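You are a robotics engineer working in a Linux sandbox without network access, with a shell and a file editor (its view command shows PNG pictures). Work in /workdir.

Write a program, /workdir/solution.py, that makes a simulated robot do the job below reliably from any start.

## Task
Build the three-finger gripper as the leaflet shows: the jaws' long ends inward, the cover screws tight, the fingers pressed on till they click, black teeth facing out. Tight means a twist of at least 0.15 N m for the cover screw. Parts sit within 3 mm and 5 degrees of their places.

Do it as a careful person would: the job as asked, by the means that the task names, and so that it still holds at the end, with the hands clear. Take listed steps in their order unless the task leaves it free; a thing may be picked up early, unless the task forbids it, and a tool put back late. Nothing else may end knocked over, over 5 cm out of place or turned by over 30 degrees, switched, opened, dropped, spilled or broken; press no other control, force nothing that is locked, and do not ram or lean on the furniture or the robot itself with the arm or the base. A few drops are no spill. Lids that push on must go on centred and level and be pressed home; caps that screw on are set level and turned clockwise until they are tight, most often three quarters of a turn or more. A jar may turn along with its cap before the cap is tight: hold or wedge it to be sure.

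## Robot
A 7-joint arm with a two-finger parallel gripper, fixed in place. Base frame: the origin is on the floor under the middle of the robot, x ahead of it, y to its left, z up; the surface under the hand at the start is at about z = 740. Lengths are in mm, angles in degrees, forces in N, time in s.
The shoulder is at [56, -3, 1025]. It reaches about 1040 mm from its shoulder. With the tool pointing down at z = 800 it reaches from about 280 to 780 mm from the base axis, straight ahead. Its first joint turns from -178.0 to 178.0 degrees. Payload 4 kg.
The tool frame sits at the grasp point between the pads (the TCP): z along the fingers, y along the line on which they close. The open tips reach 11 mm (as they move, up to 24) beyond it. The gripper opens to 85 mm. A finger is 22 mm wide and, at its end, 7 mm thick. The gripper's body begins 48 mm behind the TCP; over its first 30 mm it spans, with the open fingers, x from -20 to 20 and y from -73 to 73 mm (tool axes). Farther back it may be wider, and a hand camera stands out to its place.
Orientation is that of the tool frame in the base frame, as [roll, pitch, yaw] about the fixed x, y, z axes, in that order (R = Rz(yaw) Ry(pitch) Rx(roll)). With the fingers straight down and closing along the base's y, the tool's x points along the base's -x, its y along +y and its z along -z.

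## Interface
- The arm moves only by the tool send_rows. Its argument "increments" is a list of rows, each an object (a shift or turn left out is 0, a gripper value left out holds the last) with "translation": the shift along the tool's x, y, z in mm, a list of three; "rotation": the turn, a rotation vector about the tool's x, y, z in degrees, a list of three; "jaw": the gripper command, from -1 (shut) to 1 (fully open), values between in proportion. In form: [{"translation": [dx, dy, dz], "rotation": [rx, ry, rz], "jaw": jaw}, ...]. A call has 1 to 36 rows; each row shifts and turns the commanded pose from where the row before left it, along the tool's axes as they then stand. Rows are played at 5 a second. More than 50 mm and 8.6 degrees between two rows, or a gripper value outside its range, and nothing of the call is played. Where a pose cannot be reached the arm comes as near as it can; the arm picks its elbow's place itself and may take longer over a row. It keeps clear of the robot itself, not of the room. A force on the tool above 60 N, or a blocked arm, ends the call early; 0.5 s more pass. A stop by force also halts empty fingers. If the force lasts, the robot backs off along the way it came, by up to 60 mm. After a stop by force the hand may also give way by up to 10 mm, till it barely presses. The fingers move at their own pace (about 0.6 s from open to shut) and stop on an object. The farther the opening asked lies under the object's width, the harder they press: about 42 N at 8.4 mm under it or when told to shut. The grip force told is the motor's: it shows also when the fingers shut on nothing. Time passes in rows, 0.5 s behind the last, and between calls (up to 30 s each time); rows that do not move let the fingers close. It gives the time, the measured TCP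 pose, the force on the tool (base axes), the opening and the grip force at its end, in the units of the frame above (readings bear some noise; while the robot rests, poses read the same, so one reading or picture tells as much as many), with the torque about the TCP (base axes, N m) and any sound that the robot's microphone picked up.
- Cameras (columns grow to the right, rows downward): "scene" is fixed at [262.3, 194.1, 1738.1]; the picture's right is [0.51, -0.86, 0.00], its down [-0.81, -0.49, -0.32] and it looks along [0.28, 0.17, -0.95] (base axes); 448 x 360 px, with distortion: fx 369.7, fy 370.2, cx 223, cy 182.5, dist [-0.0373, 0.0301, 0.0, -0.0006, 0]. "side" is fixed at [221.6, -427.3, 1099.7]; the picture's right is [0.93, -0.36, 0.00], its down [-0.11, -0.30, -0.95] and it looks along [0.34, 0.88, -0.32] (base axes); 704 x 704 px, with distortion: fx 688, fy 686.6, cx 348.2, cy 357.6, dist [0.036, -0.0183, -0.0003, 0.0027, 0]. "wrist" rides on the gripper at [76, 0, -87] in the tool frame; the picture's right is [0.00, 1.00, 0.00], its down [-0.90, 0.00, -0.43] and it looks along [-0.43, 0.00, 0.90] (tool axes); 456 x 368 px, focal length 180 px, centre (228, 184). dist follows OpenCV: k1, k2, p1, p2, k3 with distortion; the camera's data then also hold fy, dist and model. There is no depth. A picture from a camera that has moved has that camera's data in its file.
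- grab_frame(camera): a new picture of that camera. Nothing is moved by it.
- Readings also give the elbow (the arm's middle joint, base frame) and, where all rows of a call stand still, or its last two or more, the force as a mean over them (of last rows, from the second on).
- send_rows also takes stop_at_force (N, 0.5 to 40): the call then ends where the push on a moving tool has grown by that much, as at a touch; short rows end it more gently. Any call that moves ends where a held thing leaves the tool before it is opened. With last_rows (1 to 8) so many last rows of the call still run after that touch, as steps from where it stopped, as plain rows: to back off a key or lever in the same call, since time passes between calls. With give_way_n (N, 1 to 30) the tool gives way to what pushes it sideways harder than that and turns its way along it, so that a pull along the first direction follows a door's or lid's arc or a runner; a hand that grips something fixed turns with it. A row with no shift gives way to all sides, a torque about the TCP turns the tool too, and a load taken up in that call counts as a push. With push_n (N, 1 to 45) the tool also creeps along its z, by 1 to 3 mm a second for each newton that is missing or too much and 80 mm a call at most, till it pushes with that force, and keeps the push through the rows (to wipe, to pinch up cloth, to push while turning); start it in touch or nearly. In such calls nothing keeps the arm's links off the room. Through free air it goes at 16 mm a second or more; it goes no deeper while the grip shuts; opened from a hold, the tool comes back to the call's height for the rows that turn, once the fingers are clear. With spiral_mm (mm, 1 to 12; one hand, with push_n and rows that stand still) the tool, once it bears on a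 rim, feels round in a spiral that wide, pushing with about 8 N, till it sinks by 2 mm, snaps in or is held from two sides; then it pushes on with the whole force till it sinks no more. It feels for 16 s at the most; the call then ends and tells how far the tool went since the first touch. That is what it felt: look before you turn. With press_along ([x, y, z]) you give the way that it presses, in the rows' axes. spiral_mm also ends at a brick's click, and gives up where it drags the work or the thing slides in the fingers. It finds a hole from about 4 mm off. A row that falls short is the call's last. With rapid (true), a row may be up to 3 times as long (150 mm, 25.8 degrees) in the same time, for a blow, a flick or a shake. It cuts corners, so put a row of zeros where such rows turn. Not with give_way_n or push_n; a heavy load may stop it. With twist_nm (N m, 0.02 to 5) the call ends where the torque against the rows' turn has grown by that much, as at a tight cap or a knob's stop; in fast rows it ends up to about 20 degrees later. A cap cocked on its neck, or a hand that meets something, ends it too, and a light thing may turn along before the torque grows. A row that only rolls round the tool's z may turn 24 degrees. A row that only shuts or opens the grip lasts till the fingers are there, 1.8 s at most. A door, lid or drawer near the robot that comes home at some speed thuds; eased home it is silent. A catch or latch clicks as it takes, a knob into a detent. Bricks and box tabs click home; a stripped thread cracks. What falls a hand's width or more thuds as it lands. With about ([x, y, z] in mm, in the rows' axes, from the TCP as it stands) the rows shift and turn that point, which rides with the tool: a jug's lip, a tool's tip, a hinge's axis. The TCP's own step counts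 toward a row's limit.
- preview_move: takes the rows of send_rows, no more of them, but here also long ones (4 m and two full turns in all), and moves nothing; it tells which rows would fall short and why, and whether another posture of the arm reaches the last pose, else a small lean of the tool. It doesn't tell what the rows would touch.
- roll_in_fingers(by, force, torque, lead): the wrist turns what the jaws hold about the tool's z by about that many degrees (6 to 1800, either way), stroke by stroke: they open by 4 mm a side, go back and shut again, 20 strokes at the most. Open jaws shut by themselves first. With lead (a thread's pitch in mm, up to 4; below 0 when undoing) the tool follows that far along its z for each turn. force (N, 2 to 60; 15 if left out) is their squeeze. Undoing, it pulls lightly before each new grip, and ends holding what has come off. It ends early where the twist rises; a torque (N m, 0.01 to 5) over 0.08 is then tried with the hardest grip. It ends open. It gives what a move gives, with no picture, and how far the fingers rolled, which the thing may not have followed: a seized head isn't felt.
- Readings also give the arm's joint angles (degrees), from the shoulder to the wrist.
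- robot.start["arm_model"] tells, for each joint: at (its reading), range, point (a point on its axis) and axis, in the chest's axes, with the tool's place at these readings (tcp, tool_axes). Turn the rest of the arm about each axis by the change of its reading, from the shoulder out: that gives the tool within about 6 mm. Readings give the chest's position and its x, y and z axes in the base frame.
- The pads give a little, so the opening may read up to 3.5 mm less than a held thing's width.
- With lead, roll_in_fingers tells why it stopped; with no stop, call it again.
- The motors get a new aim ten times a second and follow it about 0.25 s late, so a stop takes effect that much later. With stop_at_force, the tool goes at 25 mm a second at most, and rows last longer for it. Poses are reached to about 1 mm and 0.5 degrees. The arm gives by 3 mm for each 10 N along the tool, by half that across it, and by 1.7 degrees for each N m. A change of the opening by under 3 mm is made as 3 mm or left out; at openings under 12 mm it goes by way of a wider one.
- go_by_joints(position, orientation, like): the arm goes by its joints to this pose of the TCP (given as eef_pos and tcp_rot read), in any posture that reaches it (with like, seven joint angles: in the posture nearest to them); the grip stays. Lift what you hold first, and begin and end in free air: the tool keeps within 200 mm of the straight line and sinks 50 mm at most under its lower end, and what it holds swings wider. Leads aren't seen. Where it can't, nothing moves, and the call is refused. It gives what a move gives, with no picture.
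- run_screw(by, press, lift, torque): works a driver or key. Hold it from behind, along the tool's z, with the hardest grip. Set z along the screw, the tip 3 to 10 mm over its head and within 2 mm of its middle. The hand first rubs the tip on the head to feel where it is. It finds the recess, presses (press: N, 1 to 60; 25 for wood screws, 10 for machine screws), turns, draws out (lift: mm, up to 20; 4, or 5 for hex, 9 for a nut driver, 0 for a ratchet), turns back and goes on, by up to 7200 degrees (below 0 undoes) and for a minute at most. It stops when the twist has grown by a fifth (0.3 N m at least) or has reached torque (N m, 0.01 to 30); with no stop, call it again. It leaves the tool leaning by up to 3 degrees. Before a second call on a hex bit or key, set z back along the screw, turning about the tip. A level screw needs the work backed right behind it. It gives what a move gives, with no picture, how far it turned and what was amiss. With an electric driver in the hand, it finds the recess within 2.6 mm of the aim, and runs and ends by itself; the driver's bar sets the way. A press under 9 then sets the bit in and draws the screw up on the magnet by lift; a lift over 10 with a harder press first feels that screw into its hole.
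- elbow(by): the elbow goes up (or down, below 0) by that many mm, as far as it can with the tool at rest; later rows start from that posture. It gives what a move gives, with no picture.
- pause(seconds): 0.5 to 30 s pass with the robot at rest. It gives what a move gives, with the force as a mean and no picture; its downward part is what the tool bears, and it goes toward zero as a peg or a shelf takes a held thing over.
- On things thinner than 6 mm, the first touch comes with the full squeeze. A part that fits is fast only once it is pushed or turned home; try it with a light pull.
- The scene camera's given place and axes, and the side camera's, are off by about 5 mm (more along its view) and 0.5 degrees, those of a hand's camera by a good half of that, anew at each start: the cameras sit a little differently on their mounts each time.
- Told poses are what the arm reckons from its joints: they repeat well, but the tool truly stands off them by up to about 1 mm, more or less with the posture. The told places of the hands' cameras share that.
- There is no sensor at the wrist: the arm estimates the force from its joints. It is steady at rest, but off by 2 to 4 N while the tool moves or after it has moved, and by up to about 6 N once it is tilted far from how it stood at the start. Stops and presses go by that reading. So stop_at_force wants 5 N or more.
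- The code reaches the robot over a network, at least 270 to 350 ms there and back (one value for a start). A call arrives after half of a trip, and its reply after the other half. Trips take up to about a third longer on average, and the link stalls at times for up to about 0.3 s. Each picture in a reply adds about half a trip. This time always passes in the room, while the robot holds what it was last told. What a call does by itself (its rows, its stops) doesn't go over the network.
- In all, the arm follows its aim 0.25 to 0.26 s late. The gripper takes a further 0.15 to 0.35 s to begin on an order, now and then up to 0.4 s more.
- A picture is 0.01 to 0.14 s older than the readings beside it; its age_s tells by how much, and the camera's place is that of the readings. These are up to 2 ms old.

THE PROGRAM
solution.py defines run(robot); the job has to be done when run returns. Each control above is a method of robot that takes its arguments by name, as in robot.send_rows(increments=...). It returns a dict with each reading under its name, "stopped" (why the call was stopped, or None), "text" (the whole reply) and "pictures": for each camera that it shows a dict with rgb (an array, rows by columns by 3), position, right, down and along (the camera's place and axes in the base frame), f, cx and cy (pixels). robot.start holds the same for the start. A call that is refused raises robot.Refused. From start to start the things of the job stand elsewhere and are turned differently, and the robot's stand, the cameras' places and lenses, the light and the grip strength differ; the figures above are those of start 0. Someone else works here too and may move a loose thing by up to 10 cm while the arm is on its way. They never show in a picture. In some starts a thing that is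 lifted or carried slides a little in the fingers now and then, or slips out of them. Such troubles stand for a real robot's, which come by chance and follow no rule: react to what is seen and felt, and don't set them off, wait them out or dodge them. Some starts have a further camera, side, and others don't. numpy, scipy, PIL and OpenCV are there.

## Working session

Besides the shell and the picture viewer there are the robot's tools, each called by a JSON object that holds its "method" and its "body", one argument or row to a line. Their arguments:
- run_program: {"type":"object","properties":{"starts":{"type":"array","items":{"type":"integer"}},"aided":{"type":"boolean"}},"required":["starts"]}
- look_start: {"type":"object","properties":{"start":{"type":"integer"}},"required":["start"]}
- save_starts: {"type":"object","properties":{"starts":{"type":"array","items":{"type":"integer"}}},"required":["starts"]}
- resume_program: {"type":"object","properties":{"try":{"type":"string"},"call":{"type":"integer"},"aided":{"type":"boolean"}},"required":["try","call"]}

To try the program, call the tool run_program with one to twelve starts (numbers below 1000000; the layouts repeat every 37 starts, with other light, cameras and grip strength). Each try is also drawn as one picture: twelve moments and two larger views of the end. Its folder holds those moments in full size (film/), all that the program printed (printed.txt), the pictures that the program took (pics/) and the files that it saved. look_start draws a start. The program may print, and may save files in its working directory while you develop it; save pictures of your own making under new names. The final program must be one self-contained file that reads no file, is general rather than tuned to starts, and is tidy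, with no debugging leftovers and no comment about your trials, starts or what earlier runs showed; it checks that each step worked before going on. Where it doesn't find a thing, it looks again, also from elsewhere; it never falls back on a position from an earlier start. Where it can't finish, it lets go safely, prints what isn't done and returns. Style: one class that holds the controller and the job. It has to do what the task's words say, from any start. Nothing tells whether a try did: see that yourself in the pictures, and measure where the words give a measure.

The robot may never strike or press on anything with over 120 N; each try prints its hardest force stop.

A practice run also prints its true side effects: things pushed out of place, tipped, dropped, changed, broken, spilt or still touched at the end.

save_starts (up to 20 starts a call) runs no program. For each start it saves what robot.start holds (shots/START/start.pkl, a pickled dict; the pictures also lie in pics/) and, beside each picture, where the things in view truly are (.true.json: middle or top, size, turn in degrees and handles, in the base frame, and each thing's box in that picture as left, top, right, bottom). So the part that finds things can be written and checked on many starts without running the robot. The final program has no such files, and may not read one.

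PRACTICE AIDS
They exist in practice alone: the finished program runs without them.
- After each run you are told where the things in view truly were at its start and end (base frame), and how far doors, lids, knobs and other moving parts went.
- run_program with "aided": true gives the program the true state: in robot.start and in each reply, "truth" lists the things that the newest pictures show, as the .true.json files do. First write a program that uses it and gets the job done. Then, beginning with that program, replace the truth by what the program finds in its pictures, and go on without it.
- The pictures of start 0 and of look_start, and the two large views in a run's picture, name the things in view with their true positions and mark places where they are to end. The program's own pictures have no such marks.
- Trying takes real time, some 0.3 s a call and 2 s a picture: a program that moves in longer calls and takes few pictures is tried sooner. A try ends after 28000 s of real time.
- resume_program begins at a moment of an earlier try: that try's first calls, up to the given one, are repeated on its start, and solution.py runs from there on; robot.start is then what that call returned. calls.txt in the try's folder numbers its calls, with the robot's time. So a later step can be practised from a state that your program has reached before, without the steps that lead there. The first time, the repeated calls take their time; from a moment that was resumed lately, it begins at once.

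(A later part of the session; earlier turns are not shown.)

```bash
cd /workdir/src && sed -n 331,700p 70_job.py
```

```text
            if not plans:
                return self.free_up(things[0])
            plan = min(plans, key=lambda plan: plan.price + 40 * max(0, 0.7 - plan.thing.score))
            self.last_place, hover = middle_of(plan.thing), self.above(plan.pick)
            miss = inverse(self.tool) @ hover
            there = np.linalg.norm(miss[:3, 3]) < 25 and np.linalg.norm(turn_vector(miss)) < 25
            seen = any(plan.thing is thing for thing in shown) or not plan.thing.level
            if seen and (tries > 1 or (there and plan.thing.away < 280)):
                self.travel(hover)
                return plan
            if tries == 4:
                return self.recheck(plan.thing)
            self.travel(self.viewpoint(self.last_place, 220, (70, -70, 0)[tries % 3]) if there and tries else hover)
            self.set_opening(plan.opening)
            shown = self.observe(self.look())
            plan.thing.score -= 0.04

    def free_up(self, thing):
        """Where no grip has room: a closer look at the part, and after that a light drag away from what hems it in."""
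        if not thing.level:
            self.forget(thing)
            tool, way = plan_drag(thing, self.bodies(), self.bench)
            self.perched.append(thing)
            self.touch(tool, 0, 5)
            self.move(raised(self.tool, -1.2), 2)
            self.move(shifted(self.tool, way - 1.2 * Z_AXIS), 3, stop_at_force=14)
            self.rise()
        self.recheck(thing)

    def pick(self, plan):
        """Closes the fingers on a part; false, after a new look at it, if it is not as it was thought to be."""
        thing, width = plan.thing, plan.hold.width
        self.set_opening(plan.opening)
        self.lower(plan.pick)
        miss = (inverse(self.tool) @ plan.pick)[:3, 3]
        if self.tool[2, 3] < plan.pick[2, 3] + 2:
            self.set_opening(max(width - 10, 0))
        if self.squeeze > width or not -4.5 < self.opening - width < 2:
            self.set_opening(plan.opening)
            self.rise()
            self.recheck(thing)
            return False
        self.forget(thing)
        grip = shifted(plan.grip, miss * (1, 0, 1))
        self.held = Record(kind=thing.kind, shape=thing.shape, grip=grip, hold=plan.hold)
        fit = self.fit_grip(self.look(), np.eye(3), (1, 1, 0.02, 0.02, 0.02, 3 if plan.hold.axis is None else 0.3))
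        self.held.grip = fit.grip if fit.support > 0.3 else grip
        return True

    def fit_grip(self, view, axes, spread, slide=0):
        """Fits the held part's shift and turn, along some axes, after it has slid down by some length."""
        frame = raised(self.tool @ self.held.grip, -slide)
        pivot = pose(apply(frame, self.held.hold.point), axes)

        def place(values, _):
            return pivot @ pose(values[:3], values[3:]) @ inverse(pivot) @ frame

        fit = fit_edges(self.held.shape, [view], place, spread, (3.5, 2.5, 1.5, 1.5))
        fit.grip = inverse(self.tool) @ place(fit.values, 0)
        return fit

    def check_grip(self):
        """Looks whether the held part has slid in the fingers, and gives the view."""
        view, axes = self.look(), self.tool[:3, :3]
        kept = self.fit_grip(view, axes, (0.2, 0.2, 0.02, 0.02, 0.02, 0.2))
        slid = max((self.fit_grip(view, axes, (0.6, 0.3, 1, 0.1, 2, 0.3), slide) for slide in (0, 3, 6, 9, 12)),
                   key=lambda fit: fit.support)
        fit = slid if slid.support > kept.support + 0.08 else kept
        if fit.support < 0.2:
            raise RuntimeError(f'the {self.held.kind.name} has shifted in the fingers')
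        self.held.grip = fit.grip
        return view

    def let_go(self, opening):
        """Eases the push off, opens the fingers and rises; gives the part as it was left."""
        thing = make_thing(self.held.kind, self.tool @ self.held.grip)
        self.held, self.last_place = None, middle_of(thing)
        if self.reply['ft_force'][2] > 8:
            self.move(raised(self.tool, 0.3 * (self.reply['ft_force'][2] - 5)), 3)
        self.set_opening(opening)
        self.move(raised(self.tool, 25), 6)
        return thing

    def set_down(self, plan):
        self.travel(self.above(plan.goal @ inverse(self.held.grip)))
        self.check_grip()
        self.lower(raised(plan.goal, -1.5) @ inverse(self.held.grip), 5)
        thing = self.let_go(plan.release)
        thing.frame = stood_up(thing.kind, plan.goal) if plan.end == 'standing' else plan.goal
        self.loose.append(thing)
        self.moves += 1
        self.rise()

    # ------------------------------------------------------------ building

    def sink(self, target, entry, slack):
        """Lets the held part down into its place, feeling for the way where it catches; true once it is within a slack."""
        self.lower(raised(target, entry + 2))
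        if not self.move(raised(target, max(entry - 7, 0)), 1.5, stop_at_force=7):
            self.move(raised(target, -2 * (not self.held.kind.drop)), 2.5, stop_at_force=7)
        if self.tool[2, 3] > target[2, 3] + slack:
            self.move(raised(target, -2), 1.5, stop_at_force=9)
        if self.tool[2, 3] > target[2, 3] + slack:
            self.send([{}] * 8, push_n=10, spiral_mm=4, press_along=(self.tool[:3, :3].T @ UPRIGHT).tolist())
        return self.tool[2, 3] < target[2, 3] + slack + 0.5

    def press_to_click(self, clicks):
        """Pushes down ever harder until more than so many clicks have been heard."""
        for force in (16, 24, 34):
            if self.clicks == clicks:
                self.move(raised(self.tool, -4 - force / 2.5), 1.2, stop_at_force=force)
        return self.clicks > clicks

    def insert(self, plan):
        kind = self.held.kind
        local = inverse(self.housing.frame) @ plan.goal
        self.travel(self.above(plan.goal @ inverse(self.held.grip), kind.entry - kind.drop + 12))
        view = self.check_grip()
        goal = self.refit(self.housing, view, (0.7, 0.7, 0.1, 0.2)).frame @ local
        clicks = self.clicks
        if not self.sink(goal @ inverse(self.held.grip), kind.entry - kind.drop, kind.slack):
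            raise RuntimeError(f'the {kind.name} does not go home')
        loose = kind is FINGER and not self.press_to_click(clicks)
        self.seated.append(make_thing(kind, raised(self.housing.frame @ local, -kind.drop)))
        self.unsettled += self.seated[-1:] * bool(loose or kind.drop)
        self.moves = 0
        self.let_go(plan.release)
        self.rise()

    def press_home(self, thing):
        """Presses on a part that was let go short of its seat, and feels that it is down."""
        opening, spot = (0, (-10, 0)) if thing.kind is FINGER else (21, (0, 0))
        tool, clicks = upright_over(thing, opening, 0, spot), self.clicks
        for force in (6, 14):
            height = self.touch(tool, opening, force)
            clicked = thing.kind is FINGER and self.press_to_click(clicks)
            self.rise()
            if clicked or abs(height) < (1 if thing.kind is FINGER else 2):
                return
        raise RuntimeError(f'the {thing.kind.name} does not sink home')

    def advance(self, kind):
        """Takes the next step with the parts of a kind: a search, a move to a better place, or the move to a seat."""
        if self.lost or not self.at_hand(kind):
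            return self.search(self.lost or kind)
        plan = self.approach(kind)
        if plan and self.pick(plan):
            (self.insert if plan.end == 'seated' else self.set_down)(plan)

    def install(self, kind):
        for _ in range(10 + 8 * kind.count):
            self.persist(self.advance, kind)
            while self.unsettled:
                self.persist(self.press_home, self.unsettled.pop())
            if not self.wanting(kind):
                return
        raise RuntimeError(f'a {kind.name} does not get to its place')

    def stroke(self):
        """Turns a screw clockwise in the hardest grip; true if its corners prised the pads apart as it turns no more."""
        self.set_opening(0)
        widths, stopped = [self.opening], None
        while len(widths) < 6 and not stopped:
            stopped = self.send([{'rotation': [0, 0, 24]}] * 2)
            widths.append(self.opening)
        self.set_opening(21)
        if stopped or min(widths) < 9 or self.send([{'rotation': [0, 0, -24]}] * 10):
            raise RuntimeError('the fingers lost the head of a screw')
        return (widths - np.minimum.accumulate(widths)).max() > 0.6

    def tighten(self, screw):
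        """Turns a screw in until the grip has twice slipped round its head, which takes well over the twist asked for."""
        home = make_thing(SCREW, shifted(screw.frame, (0, 0, TABLE + SCREW_HOME - screw.frame[2, 3])))
        tool = upright_over(home, 13, 6.2, twists=(120,))
        self.set_opening(21)
        self.travel(self.above(tool, 32))
        tool = shifted(tool, self.refit(screw, self.look(), (1, 1, 3, 0.1)).values[:3] * (1, 1, 0))
        if not self.lower(tool) and self.tool[2, 3] > tool[2, 3] + 1.5:
            raise RuntimeError('the fingers met something beside a screw')
        slips = 0
        for _ in range(14):
            slips += slips < 2 and self.stroke()
        self.rise()
        height = self.touch(upright_over(home, 0, 0), 0)
        self.rise()
        screw.frame = raised(home.frame, np.clip(height, 0, SCREW_TRAVEL))
        if slips < 2 or height > 1.5:
            raise RuntimeError('a screw does not come down tight')
        self.tight.append(screw)

    def recover(self):
        """Puts a held part down on a bare spot, and lifts the open hand clear."""
        if self.held:
            self.rise()
            thing = make_thing(self.held.kind, self.tool @ self.held.grip)
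            spot = free_spot(middle_of(thing), self.bodies(), self.bench)
            turned = spin(heading(spot) - heading(middle_of(thing))) @ thing.frame
            lowest = apply(turned, thing.shape.corners)[:, 2].min()
            goal = shifted(turned, spot - (*apply(turned, thing.shape.centre)[:2], lowest))
            self.travel(self.above(goal @ inverse(self.held.grip)))
            self.lower(raised(goal, -2) @ inverse(self.held.grip), 5)
            self.loose.append(self.let_go(min(self.opening + 14, WIDEST)))
        self.rise()

    def persist(self, step, *arguments):
        """Takes a step, and takes it again after a setback."""
        for attempt in range(8):
            try:
                if attempt:
                    self.recover()
                return step(*arguments)
            except (RuntimeError, self.robot.Refused) as setback:
                reason = setback
                print(f'Setback: {reason}.')
        raise RuntimeError(reason)

    def build(self):
        self.persist(self.survey)
        for kind in ORDER:
            self.install(kind)
            if kind is SCREW:
                for screw in [thing for thing in self.seated if thing.kind is SCREW]:
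                    self.persist(self.tighten, screw)

    def run(self):
        try:
            self.build()
        except RuntimeError as reason:
            print(f'Gave up: {reason}.')
        try:
            self.recover()
            self.move(raised(self.tool, 80), 25)
        except (RuntimeError, self.robot.Refused) as reason:
            print(f'The hand could not withdraw as planned: {reason}.')
        missing = [f'{self.wanting(kind)} {kind.name} not fitted' for kind in ORDER if self.wanting(kind)]
        missing += [f'{SCREW.count - len(self.tight)} screw not tight'] * (len(self.tight) < SCREW.count)
        print('Not done: ' + ', '.join(missing) + '.' if missing else 'The gripper is built.')


def run(robot):
    GripperBuilder(robot).run()
```

```bash
cd /workdir/src && cat 40_vision.py 50_finding.py
```

```text
# ---------------------------------------------------------------- pictures

def make_view(picture, tool, opening, mount):
    """A picture of the hand's camera; mount is how the camera sits against its told place."""
    axes = Rotation.from_matrix(np.array([picture['right'], picture['down'], picture['along']]).T).as_matrix()
    told = pose(picture['position'], axes)
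    image = cv2.GaussianBlur(np.asarray(picture['rgb'], np.float32), (0, 0), 0.5)
    return Record(told=told, frame=told @ mount, focal=picture['f'], image=image, size=image.shape[:2],
                  centre=np.array([picture['cx'], picture['cy']]) - 0.5, colours=colour_shares(image),
                  hand=Record(shape=fingers_shape(round(opening), round(opening)), frame=tool))


def to_pixels(view, local):
    return local[..., :2] / np.maximum(local[..., 2:], 1.0) * view.focal + view.centre


def project(view, points):
    return to_pixels(view, apply(inverse(view.frame), points))


def on_level(view, pixels, height):
    """Where the rays through pixels meet a level plane; far away for those that never do."""
    flat = (np.asarray(pixels, float) - view.centre) / view.focal
    rays = np.concatenate([flat, np.ones_like(flat[..., :1])], -1) @ view.frame[:3, :3].T
    return view.frame[:3, 3] + rays * (height - view.frame[2, 3]) / np.minimum(rays[..., 2:], -1e-3)


def inside(view, pixels, border=0):
    return ((pixels >= border) & (pixels <= np.array(view.size[::-1]) - 1 - border)).all(-1)


def paint(mask, view, shape, frame, origin=(0, 0)):
    """Fills a shape's silhouette into a mask whose corner lies at a pixel of the view."""
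    local = inverse(view.frame) @ frame
    for piece in shape.solids:
        corners = apply(local, piece.corners)
        if corners[:, 2].min() > 5:
            outline = np.round((to_pixels(view, corners) - origin) * 8).astype(np.int32)
            cv2.fillConvexPoly(mask, cv2.convexHull(outline), 1, shift=3)
    return mask


def covered(view, bodies, grow):
    mask = np.zeros(view.size, np.uint8)
    for body in bodies:
        paint(mask, view, body.shape, body.frame)
    return cv2.dilate(mask, np.ones((2 * grow + 1,) * 2, np.uint8)) > 0


def seen_edges(view, shape, frame, blockers):
    eye = view.frame[:3, 3]
    points, directions = contour(shape, apply(inverse(frame), eye))
    placed = apply(frame, points)
    keep = np.flatnonzero(inside(view, project(view, placed), 3))
    for body in (Record(shape=shape, frame=frame), view.hand, *blockers):
        keep = keep[np.isinf(first_hit(placed[keep], eye, body.shape, body.frame, 1.0 if body is view.hand else -0.15))]
    return points[keep], directions[keep]


def nearest_edges(view, pixels, normals, reach):
    """How far along each normal the likeliest edge of the picture lies, and its contrast."""
    steps = np.arange(-reach - 1, reach + 1.01, 0.5)
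    tangents = normals[:, ::-1] * (1, -1)
    profile = 0
    for along in (-1, 0, 1):
        grid = ((pixels + along * tangents)[:, None] + steps[:, None] * normals[:, None]).astype(np.float32)
        profile = profile + cv2.remap(view.image, grid, None, cv2.INTER_CUBIC, borderMode=cv2.BORDER_REPLICATE) / 3
    slope = np.linalg.norm(profile[:, 2:] - profile[:, :-2], axis=2) / np.sqrt(3)
    before, middle, after = slope[:, :-2], slope[:, 1:-1], slope[:, 2:]
    steps = steps[2:-2]
    merit = np.where((middle >= before) & (middle > after), np.minimum(middle, 25), 0)
    merit = merit * np.exp(-0.5 * (steps / (0.6 * reach)) ** 2)
    best = np.arange(len(pixels)), merit.argmax(1)
    bend = np.minimum(before[best] - 2 * middle[best] + after[best], -1e-6)
    offset = steps[best[1]] + np.clip(0.25 * (before[best] - after[best]) / bend, -0.5, 0.5)
    return offset, np.where(merit[best] > 0, middle[best], 0)


def fit_edges(shape, views, place, spread, reaches=(4, 2.5, 1.5, 1.5), blockers=()):
    """Lays a shape's edges on those of the pictures.

    place(values, index) is the shape's pose as seen through views[index].frame, and spread is how far each value
    is expected from zero. Gives the values, the share of the edges that was found and their number.
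    """
    spread = np.asarray(spread, float)
    values = np.zeros(len(spread))
    for round_number, reach in enumerate(reaches):
        if round_number % 2 == 0:
            edges = [seen_edges(view, shape, place(values, index), blockers) for index, view in enumerate(views)]
        slopes, offsets, weights, lengths = [], [], [], []
        for index, (view, (points, directions)) in enumerate(zip(views, edges)):
            if not len(points):
                continue
            pixels = project(view, apply(place(values, index), points))
            tangents = project(view, apply(place(values, index), points + directions * shape.spacing)) - pixels
            normals = unit(tangents)[:, ::-1] * (1, -1)
            offset, contrast = nearest_edges(view, pixels, normals, reach)
            slopes.append(np.array([((project(view, apply(place(values + nudge, index), points)) - pixels) * normals).sum(1)
                                    for nudge in 0.01 * np.eye(len(values))]).T / 0.01)
            offsets.append(offset)
            weights.append(np.clip((contrast - 2) / 10, 0, 1))
            lengths.append(np.minimum(np.linalg.norm(tangents, axis=1), 2) / 2)
        if not slopes:
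            return Record(values=values, support=0.0, length=0.0)
        slope, offset, weight, length = (np.concatenate(column) for column in (slopes, offsets, weights, lengths))
        step = np.zeros(len(values))
        for _ in range(6):
            miss = offset - slope @ step
            trust = weight * length / (1 + (miss / (0.25 * reach)) ** 2)
            step = np.linalg.solve(slope.T @ (slope * trust[:, None]) + np.diag(spread ** -2.0),
                                   slope.T @ (trust * offset) - values / spread ** 2)
        values = values + step
    support = (weight * length * np.exp(-(miss / 0.7) ** 2)).sum() / length.sum()
    return Record(values=values, support=float(support), length=float(2 * length.sum()))


def moved(frame, values):
    """A pose shifted by values[:3] and turned about its own origin by values[3:], in base axes."""
    return pose(frame[:3, 3] + values[:3], turn(values[3:]) @ frame[:3, :3])


def calibrate(shape, frame, views, blockers=()):
    """The camera's true seat on the hand, and a shape's pose, from views of it from several sides."""
    def seat(values):
        return pose(values[:3], values[3:6])

    def place(values, index):
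        slack = values[12 + 6 * index:18 + 6 * index]
        view = views[index]
        return view.frame @ inverse(moved(view.told @ seat(values), slack)) @ moved(frame, values[6:12])

    spread = [4, 4, 4, 0.4, 0.4, 0.4] + [10, 10, 0.1, 0.1, 0.1, 5] + [0.4, 0.4, 0.4, 0.06, 0.06, 0.06] * len(views)
    found = fit_edges(shape, views, place, spread, (9, 7, 5, 3, 2, 1.5, 1.5), blockers)
    return seat(found.values), moved(frame, found.values[6:12]), found.support
# ---------------------------------------------------------------- finding things

# Against the bench's wood, in logarithms: red over green, blue over green and brightness; then their spreads.
COLOURS = {
    'wood': ((0, 0, -0.05), (0.02, 0.04, 0.22)),
    'steel': ((-0.12, 0.2, -0.1), (0.05, 0.09, 0.35)),
    'black': ((-0.1, 0.2, -1.3), (0.12, 0.17, 0.4)),
    'blue': ((-0.5, 0.65, -0.4), (0.14, 0.15, 0.35)),
    'teal': ((-0.4, 0.3, -0.55), (0.1, 0.06, 0.3)),
    'orange': ((0.3, -0.3, -0.3), (0.1, 0.15, 0.3)),
    'gold': ((0.03, -0.33, -0.1), (0.07, 0.16, 0.35)),
}
SURE = 0.63
MAP_REACH, MAP_CELL = 700, 5
CLUTTER_SLOPE = 2.5


def tones_of(image):
    red, green, blue = np.log(image + 8).transpose(2, 0, 1)
    return np.stack([red - green, blue - green, (red + green + blue) / 3], -1)


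def colour_shares(image):
    """For each colour, how likely each pixel is to show it."""
    tones = tones_of(image)
    warm = tones[(tones[..., 2] > 4.4) & (tones[..., 1] < -0.1) & (np.abs(tones[..., 0] - 0.12) < 0.16)]
    tones = tones - (np.median(warm, 0) if len(warm) > 500 else (0.12, -0.25, 5.2))
    odds = {name: np.exp(-0.5 * (((tones - middle) / spread) ** 2).sum(-1)) / np.prod(spread) + 1e-30
            for name, (middle, spread) in COLOURS.items()}
    odds['gold'] += odds['steel'] * (image.max(-1) > 235) * (tones[..., 1] < 0.15)
    total = sum(odds.values())
    return {name: (value / total).astype(np.float32) for name, value in odds.items()}


def make_thing(kind, frame, score=1.0, away=np.inf, level=True):
    """A thing in the world; away: how poor the view of it was, as a distance;
    level: whether it rests on something level."""
    return Record(kind=kind, shape=kind.shape, frame=frame, score=score, away=away, level=level)


def middle_of(thing):
    return apply(thing.frame, thing.shape.centre)


def without(things, *unwanted):
    return [thing for thing in things if not any(thing is other for other in unwanted)]


def gap_between(first, second):
    return float(np.linalg.norm((middle_of(first) - middle_of(second))[:2]))


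def likeness(kind, view):
    return view.colours[kind.colours[0]] + 0.75 * sum(view.colours[name] for name in kind.colours[1:])


def evidence(kind, view, known):
    """Per pixel: whether it is open to view, whether it looks like the kind, and whether it is not bare wood."""
    free = (~covered(view, [view.hand, *known], 1)).astype(np.float32)
    return free, free * likeness(kind, view), free * (1 - view.colours['wood'])


def window(picture, corner, size):
    """A cut from a picture, with zeros beyond its border."""
    return cv2.warpAffine(picture, np.float32([[1, 0, -corner[0]], [0, 1, -corner[1]]]), tuple(map(int, size)))


def match_silhouette(view, shape, frame, maps, slack=0):
    """Slides a shape's silhouette by some pixels: the best match, the share in view there, and the pose."""
    pixels = project(view, apply(frame, shape.corners))
    corner = np.floor(pixels.min(0)).astype(int) - 5
    size = np.ceil(pixels.max(0)).astype(int) + 6 - corner
    if size.max() > 2 * max(view.size):
        return 0.0, 0.0, frame
    body = paint(np.zeros(size[::-1], np.uint8), view, shape, frame, corner).astype(np.float32)
    band = cv2.dilate(body, np.ones((9, 9))) - cv2.dilate(body, np.ones((3, 3)))
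    scores = cv2.matchTemplate(window(maps[1], corner - slack, size + 2 * slack), body - 0.5 * band, cv2.TM_CCORR)
    shift = np.array(cv2.minMaxLoc(scores)[3]) - slack
    free, alike, other = ((window(picture, corner + shift, size) * mask).sum()
                          for picture, mask in zip(maps, (body, body, band)))
    area, middle = max(body.sum(), 1), apply(frame, shape.centre)
    target = on_level(view, project(view, middle) + shift, middle[2])
    return alike / (0.8 * free + 0.2 * area + other), free / area, shifted(frame, target - middle)


def settle(kind, view, frame, maps, blockers):
    """Refines the place of a thing that rests on something level, and rates it by edges and silhouette."""
    def place(values, _):
        return moved(frame, np.array([*values[:2], 0, 0, 0, values[2]]))

    away = np.linalg.norm(frame[:3, 3] - view.frame[:3, 3])
    first = np.clip(kind.shape.radius * view.focal / away / 6, 2.5, 7)
    fit = fit_edges(kind.shape, [view], place, (4, 4, 8), (first, 0.7 * first, 1.8, 1.5), blockers)
    match, in_view, _ = match_silhouette(view, kind.shape, place(fit.values, 0), maps)
    steepness = (view.frame[2, 3] - TABLE) / away
    thing = make_thing(kind, place(fit.values, 0), (match + fit.support) / 2, away / steepness / max(in_view, 0.1) ** 2)
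    thing.match, thing.in_view = match, in_view
    return thing


def best_at(kind, view, pixel, slack, maps, blockers):
    """The likeliest pose of a kind round a blob of its colour."""
    guesses = []
    for rest in kind.rests:
        foot = on_level(view, pixel, TABLE + apply(rest, kind.shape.centre)[2]) * (1, 1, 0) + (0, 0, TABLE)
        for angle in range(0, (kind.period or 1) if abs(rest[2, 2]) > 0.99 else 360, 15):
            guesses.append(match_silhouette(view, kind.shape, pose(foot) @ spin(angle) @ rest, maps, slack))
    guesses.sort(key=lambda guess: -guess[0])
    good = [frame for match, in_view, frame in guesses[:8] if match > max(0.4, guesses[0][0] - 0.12) and in_view > 0.5]
    return max((settle(kind, view, frame, maps, blockers) for frame in good), key=lambda thing: thing.score, default=None)


def candidates(kind, view, known, wanted):
    """Fits of a kind to those blobs of its colour that are of a fitting size and have wood round them."""
    maps = evidence(kind, view, known)
    seeds = (view.colours[kind.colours[0]] * maps[0] > 0.4).astype(np.uint8)
    _, labels, boxes, middles = cv2.connectedComponentsWithStats(cv2.morphologyEx(seeds, cv2.MORPH_OPEN, np.ones((2, 2))))
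    wood = maps[0] * view.colours['wood']
    for number, (box, pixel) in enumerate(zip(boxes[1:], middles[1:]), 1):
        point = on_level(view, pixel, TABLE + 10)
        size = kind.shape.radius * view.focal / apply(inverse(view.frame), point)[2]
        if not max(0.08 * size ** 2, 8) < box[4] < 9 * size ** 2 or not wanted(point, kind):
            continue
        blob = (labels == number).astype(np.uint8)
        rim = cv2.dilate(blob, np.ones((11, 11))) > cv2.dilate(blob, np.ones((5, 5)))
        if wood[rim].mean() > 0.25 and inside(view, np.array([box[:2], box[:2] + box[2:4]]), 2).all():
            thing = best_at(kind, view, pixel, int(max(box[2] / 2, box[3] / 2, 0.6 * size)), maps, known)
            if thing and thing.score > 0.5 and thing.in_view > 0.7:
                yield thing


def overlap(first, second):
    points = apply(inverse(first.frame) @ second.frame, second.shape.points)
    return gap_between(first, second) < 12 or distance(first.shape, points).min() < -4


def find(kinds, view, known, wanted):
    """Things of these kinds on the bench, apart from the known ones, where wanted(point, kind) holds."""
    found = []
    fresh = [thing for kind in kinds for thing in candidates(kind, view, known, wanted)]
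    for thing in sorted(fresh, key=lambda thing: -thing.score):
        if not any(overlap(other, thing) for other in found):
            found.append(thing)

    def beside(point, kind):
        return wanted(point, kind) and any(np.linalg.norm(point - middle_of(thing)) < thing.shape.radius + 45
                                           for thing in found)

    return found + find(kinds, view, [*known, *found], beside) if found else []


def map_bench(views, things, housing):
    """On a grid in the housing's frame: the distance from the bare bench's border, and from what stands behind."""
    steps = np.arange(-MAP_REACH, MAP_REACH + 1, MAP_CELL, dtype=float)
    x, y = np.meshgrid(steps, steps)
    points = apply(housing.frame, np.stack([x, y, 0 * x], -1))
    bare = np.zeros(x.shape, np.uint8)
    for view in views:
        wood = ((view.colours['wood'] > 0.5) & ~covered(view, [view.hand], 2)).astype(np.uint8)
        bare |= cv2.remap(cv2.erode(wood, np.ones((3, 3))), project(view, points).astype(np.float32), None,
                          cv2.INTER_NEAREST)
    bench = Record(back=inverse(housing.frame), bare=bare, front=x < 0)
    add_to_map(bench, things)
    return bench


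def add_to_map(bench, things):
    """Counts the places that known things cover as bench."""
    def signed(mask):
        return MAP_CELL * (ndimage.distance_transform_edt(mask) - ndimage.distance_transform_edt(~mask))

    for thing in things:
        cells = (apply(bench.back @ thing.frame, thing.shape.corners)[:, :2] + MAP_REACH) / MAP_CELL
        cv2.fillConvexPoly(bench.bare, cv2.convexHull(cells.round().astype(np.int32)), 1)
    bare = cv2.morphologyEx(bench.bare, cv2.MORPH_CLOSE, np.ones((9, 9)))
    labels = ndimage.label(cv2.morphologyEx(bare, cv2.MORPH_OPEN, np.ones((9, 9))))[0]
    bare = ndimage.binary_fill_holes(labels == labels[len(labels) // 2, len(labels) // 2])
    bench.border, bench.clutter = signed(bare), signed(bare | bench.front)


def on_map(bench, grid, points):
    cells = (apply(bench.back, points)[..., :2] + MAP_REACH) / MAP_CELL
    cells = np.clip(cells.round().astype(int), 0, len(grid) - 1)
    return grid[cells[..., 1], cells[..., 0]]


def clutter_height(bench, points):
    """A bound on the height of what stands behind the parts, such as the leaflet, under these points."""
    return TABLE + np.minimum(CLUTTER_SLOPE * (8 - on_map(bench, bench.clutter, points)), 290)
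```

```bash
cd /workdir/src && cat 55_strays.py; cd ../dev; cat build.py debug.py full.py skip.py stress.py
```

```text
# ---------------------------------------------------------------- finding a part that fell on or against something

CELL = 3.0
PLAIN, DIM = 0.5, 0.37


def unexpected(kind, view, known, bench):
    """Per pixel: how far off the known world is, and whether it looks like the kind and unlike the rest of its face.

    The distance is zero where a pixel tells nothing: on the hand, beyond the bench, on a part of the kind's colour.
    """
    eye = view.frame[:3, 3]
    ends = on_level(view, np.indices(view.size)[::-1].reshape(2, -1).T, TABLE)
    depth, faces = np.linalg.norm(ends - eye, axis=1), np.zeros(len(ends), int)
    telling, foreign = on_map(bench, bench.border, ends) > 10, np.zeros(len(ends), bool)
    for number, body in enumerate(known, 1):
        run = first_hit(eye, ends, body.shape, body.frame, 0)
        met = np.flatnonzero(run < depth)
        points = eye + run[met, None] * unit(ends[met] - eye)
        level = distance(body.shape, apply(inverse(body.frame), points + 3 * Z_AXIS)) > 1
        depth[met], faces[met] = run[met], 100 * number + 2 * ((points[:, 2] - TABLE + 2) // 8) + level
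        foreign[met] = kind.colours[0] not in body.kind.colours
        telling[met] = foreign[met] | (not body.kind.seats)
    telling &= ~covered(view, [view.hand], 2).ravel()
    tones, strange = tones_of(view.image).reshape(-1, 3), (telling & foreign).astype(np.float32)
    for face in np.unique(faces[telling & ~foreign]):
        mask = telling & (faces == face)
        strange[mask] = 1 - np.exp(-0.5 * (((tones[mask] - np.median(tones[mask], 0)) / (0.1, 0.12, 0.3)) ** 2).sum(1))
    sign = strange.reshape(view.size) * likeness(kind, view) * (1 - view.colours['wood'])
    return (depth * telling).reshape(view.size), cv2.morphologyEx(sign, cv2.MORPH_OPEN, np.ones((3, 3)))


def gather(kind, views, known, bench, near, reach):
    """On a grid round a place: how strongly the views that see each cell say that the part is there."""
    maps = [unexpected(kind, view, known, bench) for view in views]
    corner, size = np.array([near[0] - reach, near[1] - reach, TABLE - CELL]), (int(2 * reach / CELL) + 1,) * 2 + (48,)
    points = corner + CELL * np.indices(size).reshape(3, -1).T
    total, count = 0, 1.0
    for view, (depth, sign) in zip(views, maps):
        pixels = project(view, points)
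        column, row = np.clip(pixels.round().astype(int), 0, np.array(view.size[::-1]) - 1).T
        seen = inside(view, pixels) & (np.linalg.norm(points - view.frame[:3, 3], axis=1) < depth[row, column])
        total, count = total + seen * sign[row, column], count + seen
    field = total / count * (on_map(bench, bench.border, points) > -10)
    return Record(kind=kind, views=views, known=known, maps=maps, corner=corner, field=field.reshape(size))


def traces(clues):
    """The places that may be a part's middle, the likeliest first."""
    radius = clues.kind.shape.radius
    smooth = ndimage.gaussian_filter(clues.field, 0.3 * radius / CELL, mode='constant')
    peaks = np.argwhere((smooth == ndimage.maximum_filter(smooth, int(2 * radius / CELL))) & (smooth > 0.12))
    return [clues.corner + CELL * cell for cell in sorted(peaks, key=lambda cell: -smooth[tuple(cell)])]


def orientations(kind):
    """A part's ways of lying level, and a spread of all other ways."""
    rests = [(spin(angle) @ rest)[:3, :3] for rest in kind.rests for angle in range(0, 360, 15)]
    spread = [turn((0, 0, side)) @ turn((0, tilt, 0)) @ turn((0, 0, angle - side))
              for tilt in range(15, 180, 15) for side in np.linspace(0, 360, int(24 * np.sin(np.radians(tilt))), False)
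              for angle in range(0, kind.period or 1, 20)]
    return rests, spread


def best_filling(clues, rotation, near):
    """The pose near a point that puts the most of a turned part where the clues are strong."""
    shape = clues.kind.shape
    middles = near + (np.indices((7, 7, 7)).reshape(3, -1).T - 3) * shape.radius / 7
    cells = (middles[:, None] + (shape.filling - shape.centre) @ rotation.T - clues.corner) / CELL + 0.5
    scores = clues.field.take(np.ravel_multi_index(cells.astype(int).T, clues.field.shape, 'clip')).mean(0)
    return pose(middles[scores.argmax()], rotation) @ pose(-shape.centre)


def plainest(kind, frame):
    """Of a round part's like poses, the one that leans about its y axis; the ring is the same either way up."""
    if kind is RING and frame[2, 2] < 0:
        frame = frame @ pose(2 * kind.shape.centre, (180, 0, 0))
    return frame if kind.period else frame @ spin(heading(-frame[2]))


def fit_stray(clues, near):
    """The likeliest pose of a part near a point, whatever it rests on and however it leans."""
    def match(frame):
        fits = np.array([match_silhouette(view, shape, frame, maps)[:2] for view, maps in zip(clues.views, layers)])
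        return fits[:, 0] @ fits[:, 1] / max(fits[:, 1].sum(), 0.5)

    def refine(frame):
        def place(values, _):
            return moved(frame @ pose(shape.centre), values) @ pose(-shape.centre)

        fit = fit_edges(shape, clues.views, place, (3, 3, 3, 10, 10, 10), (5, 4, 3, 2, 1.5, 1.5), clues.known)
        frame = place(fit.values, 0)
        gap = min(apply(frame, shape.points)[:, 2].min() - TABLE, *(clearance(shape, frame, body) for body in clues.known))
        score = (fit.support + match(frame)) / 2 - 0.03 * max(0, abs(gap) - 1.5)
        return make_thing(kind, plainest(kind, frame), score, level=False)

    kind, shape, layers = clues.kind, clues.kind.shape, []
    for view, (depth, sign) in zip(clues.views, clues.maps):
        free = (depth > np.linalg.norm(near - view.frame[:3, 3]) - 0.3 * shape.radius).astype(np.float32)
        layers.append((free, free * sign, free * sign))
    starts, found, axes = [], [], slice(0 if kind.period else 2, 3)
    rests, spread = (sorted((best_filling(clues, rotation, near) for rotation in rotations), key=match, reverse=True)
                     for rotations in orientations(kind))
    for frames, count in ((rests, 8), (spread, 16), (spread, 40), (spread, 80)):
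        for frame in frames:
            if len(starts) < count and all(np.abs(frame - other)[:3, axes].max() > 0.3 for other in starts):
                starts.append(frame)
        found += map(refine, starts[len(found):])
        best = max(found, key=lambda thing: thing.score)
        if frames is spread and not 0.27 < best.score < 0.55:
            break
    return max(best, refine(best.frame), key=lambda thing: thing.score)
import sys, glob
parts = sorted(glob.glob('/workdir/src/*.py'))
text = '\n\n'.join(open(p).read().rstrip('\n') + '\n' for p in parts)
open('/workdir/dev/sol.py', 'w').write(text)
for tail in sys.argv[1:]: text += '\n\n' + open(tail).read()
open('/workdir/solution.py', 'w').write(text)
print(text.count('\n'), 'lines')
import pickle, time, traceback, builtins
np.set_printoptions(precision=1, suppress=True, linewidth=200)
_log = open('log.txt', 'w')
def log(*a): _log.write(' '.join(map(str, a)) + '\n'); _log.flush()
def print(*a): log('PRINT', *a); builtins.print(*a)
class Spy:
    def __init__(s, robot): s.r = robot; s.start = robot.start; s.Refused = robot.Refused; s.n = 0; s.truth = None; s.pic = None
    def __getattr__(s, name):
        def call(**kw):
            s.n += 1
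            try: r = getattr(s.r, name)(**kw)
            except s.Refused as e: log('REFUSED', name, e); raise
            if r.get('truth'): s.truth = r['truth']
            if name == 'grab_frame': s.pic = r['pictures']['wrist']; return r
            t = pose(r['eef_pos'], Rotation.from_euler('xyz', r['tcp_rot'], degrees=True).as_matrix())
            rows = kw.get('increments', [])
            extra = {k: v for k, v in r.items() if not k.startswith('stopped') and k not in ('mean force', 'text', 't', 'eef_pos', 'tcp_rot', 'ft_force', 'wrist_torque', 'grip_width', 'gripper_force', 'joint angles', 'elbow', "joints allow a turn about the tool's z of", 'chest position', 'chest axes', 'pictures', 'truth')}
            log(f"   #{s.n} t{r['t']:.0f} {name[:4]}{len(rows)}", {k: v for k, v in kw.items() if k not in ('increments', 'press_along', 'like', 'position', 'orientation')} or '', np.array(r['eef_pos']), polar(t)[3:], 'F', np.array(r['ft_force']), 'w', r['grip_width'], 'q', np.array(r['joint angles']).round()[[2, 3, 5, 6]], str(r.get('stopped') or '')[:60], extra or '')
            return r
        return call
def brief(x): return f"{x.kind.name}@{middle_of(x)} y{heading(x.frame[:3, 0]):.0f} tilt{np.degrees(np.arccos(np.clip(x.frame[2, 2], -1, 1))):.0f}"
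class Debug(GripperBuilder):
    shots = 0
    def truly(s, kind, point):
        word = kind.name.split()[-1]; T = [t for t in (s.robot.truth or []) if t['name'].split()[-1] == word]
        if not T: return 'no truth'
        t = min(T, key=lambda t: np.linalg.norm(np.subtract(t['centre'], point))); return f"true {t['centre']} y{t['yaw']} tilt{t['tilt']} err{np.subtract(point, t['centre'])}"
    def look(s):
        v = super().look(); s.shots += 1; v.number = s.shots
        pack = lambda L: [(x.kind.name, x.frame) for x in L if hasattr(x, 'kind')]
        pickle.dump(dict(pic=s.robot.pic, tool=s.tool, w=s.opening, mount=s.mount, truth=s.robot.truth, fixed=pack(s.fixed), loose=pack(s.loose), racked=pack(s.perched), seated=pack(s.seated), held=s.held and (s.held.kind.name, s.held.grip), call=s.robot.n), open(f'v{s.shots:03d}.pkl', 'wb'))
        log('  look', s.shots); return v
    def observe(s, view, reach=340):
        t = time.process_time(); shown = super().observe(view, reach)
        log(f'  observe {view.number} {time.process_time() - t:.1f}s', [f'{x.kind.name[:4]} {x.score:.2f}' for x in shown], 'loose', len(s.loose)); return shown
    def refit(s, thing, view, spread):
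        f = super().refit(thing, view, spread); log('  refit', thing.kind.name, f.values, f'sup {f.support:.2f} len {f.length:.0f}'); return f
    def fit_grip(s, view, axes, spread, slide=0):
        r = super().fit_grip(view, axes, spread, slide); s.sups = getattr(s, 'sups', []) + [f'{r.support:.2f}']; return r
    def tell_grip(s, word, old):
        x = make_thing(s.held.kind, s.tool @ s.held.grip); p = s.held.hold.point
        log(f'  grip {word} sup', ' '.join(s.sups), 'shift', apply(s.held.grip, p) - apply(old, p), 'turn', turn_vector(s.held.grip @ inverse(old)), brief(x), s.truly(x.kind, middle_of(x))); s.sups = []
    def check_grip(s):
        old = s.held.grip
        try: return super().check_grip()
        finally:
            if s.held: s.tell_grip('check', old)
    def survey(s):
        super().survey(); log('SURVEY housing', s.housing.frame[:3, 3], heading(s.housing.frame[:3, 0]), 'mount', s.mount[:3, 3], turn_vector(s.mount), 'rack', (inverse(s.housing.frame) @ s.fixed[2].frame)[:3, 3])
        for x in s.loose: log('   ', brief(x), f'{x.score:.2f} {x.away:.0f}')
        pickle.dump(vars(s.bench), open('bench.dat', 'wb'))
    def pick(s, p):
        log(f'PICK {brief(p.thing)} score {p.thing.score:.2f} {p.end} price {p.price:.1f} w{p.hold.width}/{p.opening}/{p.release} pick', polar(p.pick), 'place', polar(p.goal @ inverse(p.grip)), s.truly(p.thing.kind, middle_of(p.thing))); ok = super().pick(p); s.tell_grip('pick', p.grip) if ok else log('PICK FAILED'); return ok
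    def insert(s, p): log('INSERT', s.held.kind.name, p.goal[:3, 3], 'tool', (p.goal @ inverse(s.held.grip))[:3, 3]); return super().insert(p)
    def set_down(s, *a): log('SET DOWN'); return super().set_down(*a)
    def search(s, k): log('SEARCH', k.name); return super().search(k)
    def recover(s): log('RECOVER'); return super().recover()
    def touch(s, *a): h = super().touch(*a); log('FEEL', round(h, 1)); return h
    def free_up(s, x): log('FREE UP', brief(x), x.level); return super().free_up(x)
    def examine(s, k, p, known):
        log('EXAMINE', k.name, p); x = super().examine(k, p, known); log('EXAMINED', f'{brief(x)} {x.score:.2f} ' + s.truly(k, middle_of(x))); return x
    def tighten(s, x):
        log('TIGHTEN')
        if SKIP: return s.tight.append(x)
        return super().tighten(x)
_fit_stray = fit_stray
def fit_stray(clues, near): x = _fit_stray(clues, near); log('  stray', near, brief(x), f'{x.score:.2f}'); return x
def run(robot):
    g = Debug(Spy(robot))
    try: g.run()
    except Exception: log(traceback.format_exc()); builtins.print(traceback.format_exc()[-500:])
    log('CPU', time.process_time())
SKIP = False
SKIP = True
class Stress(Debug):
    armed = False
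    def __init__(s, robot):
        s.rng = np.random.default_rng(int(np.asarray(robot.start['pictures']['wrist']['rgb'], float).sum()) % 100000 + SEED); s.count = {}; super().__init__(robot)
    def pick(s, p):
        ok = super().pick(p); k = p.thing.kind
        s.armed = ok and s.count.get(k.name, 0) < (k.count + 1) // 2 and s.rng.random() < (0.6 if p.end == 'seated' else 0.15) * (0.4 if k is COVER else 1)
        return ok
    def send(s, rows, **o):
        if s.armed and s.held and len(rows) > 8 and not o:
            s.armed = False; kind = s.held.kind; s.count[kind.name] = s.count.get(kind.name, 0) + 1
            k = int(s.rng.uniform(0.3, 1) * (len(rows) - 2)); s.held = None; s.squeeze = min(85, s.opening + 16)
            rows = rows[:k + 4] + [{}] * 3; rows[k] = dict(rows[k], jaw=2 * s.squeeze / 85 - 1); super().send(rows)
            s.lost, s.last_place = kind, s.tool[:3, 3]; log('TESTDROP', kind.name, apply(inverse(s.housing.frame), s.tool[:3, 3]))
            raise RuntimeError('test drop')
        return super().send(rows, **o)
SEED = 0
def run(robot):
    g = Stress(Spy(robot))
    try: g.run()
    except Exception: log(traceback.format_exc()); builtins.print(traceback.format_exc()[-500:])
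    log('CPU', time.process_time())
```

```bash
cd /workdir/dev && python3 build.py full.py debug.py
```

```text
1691 lines
```

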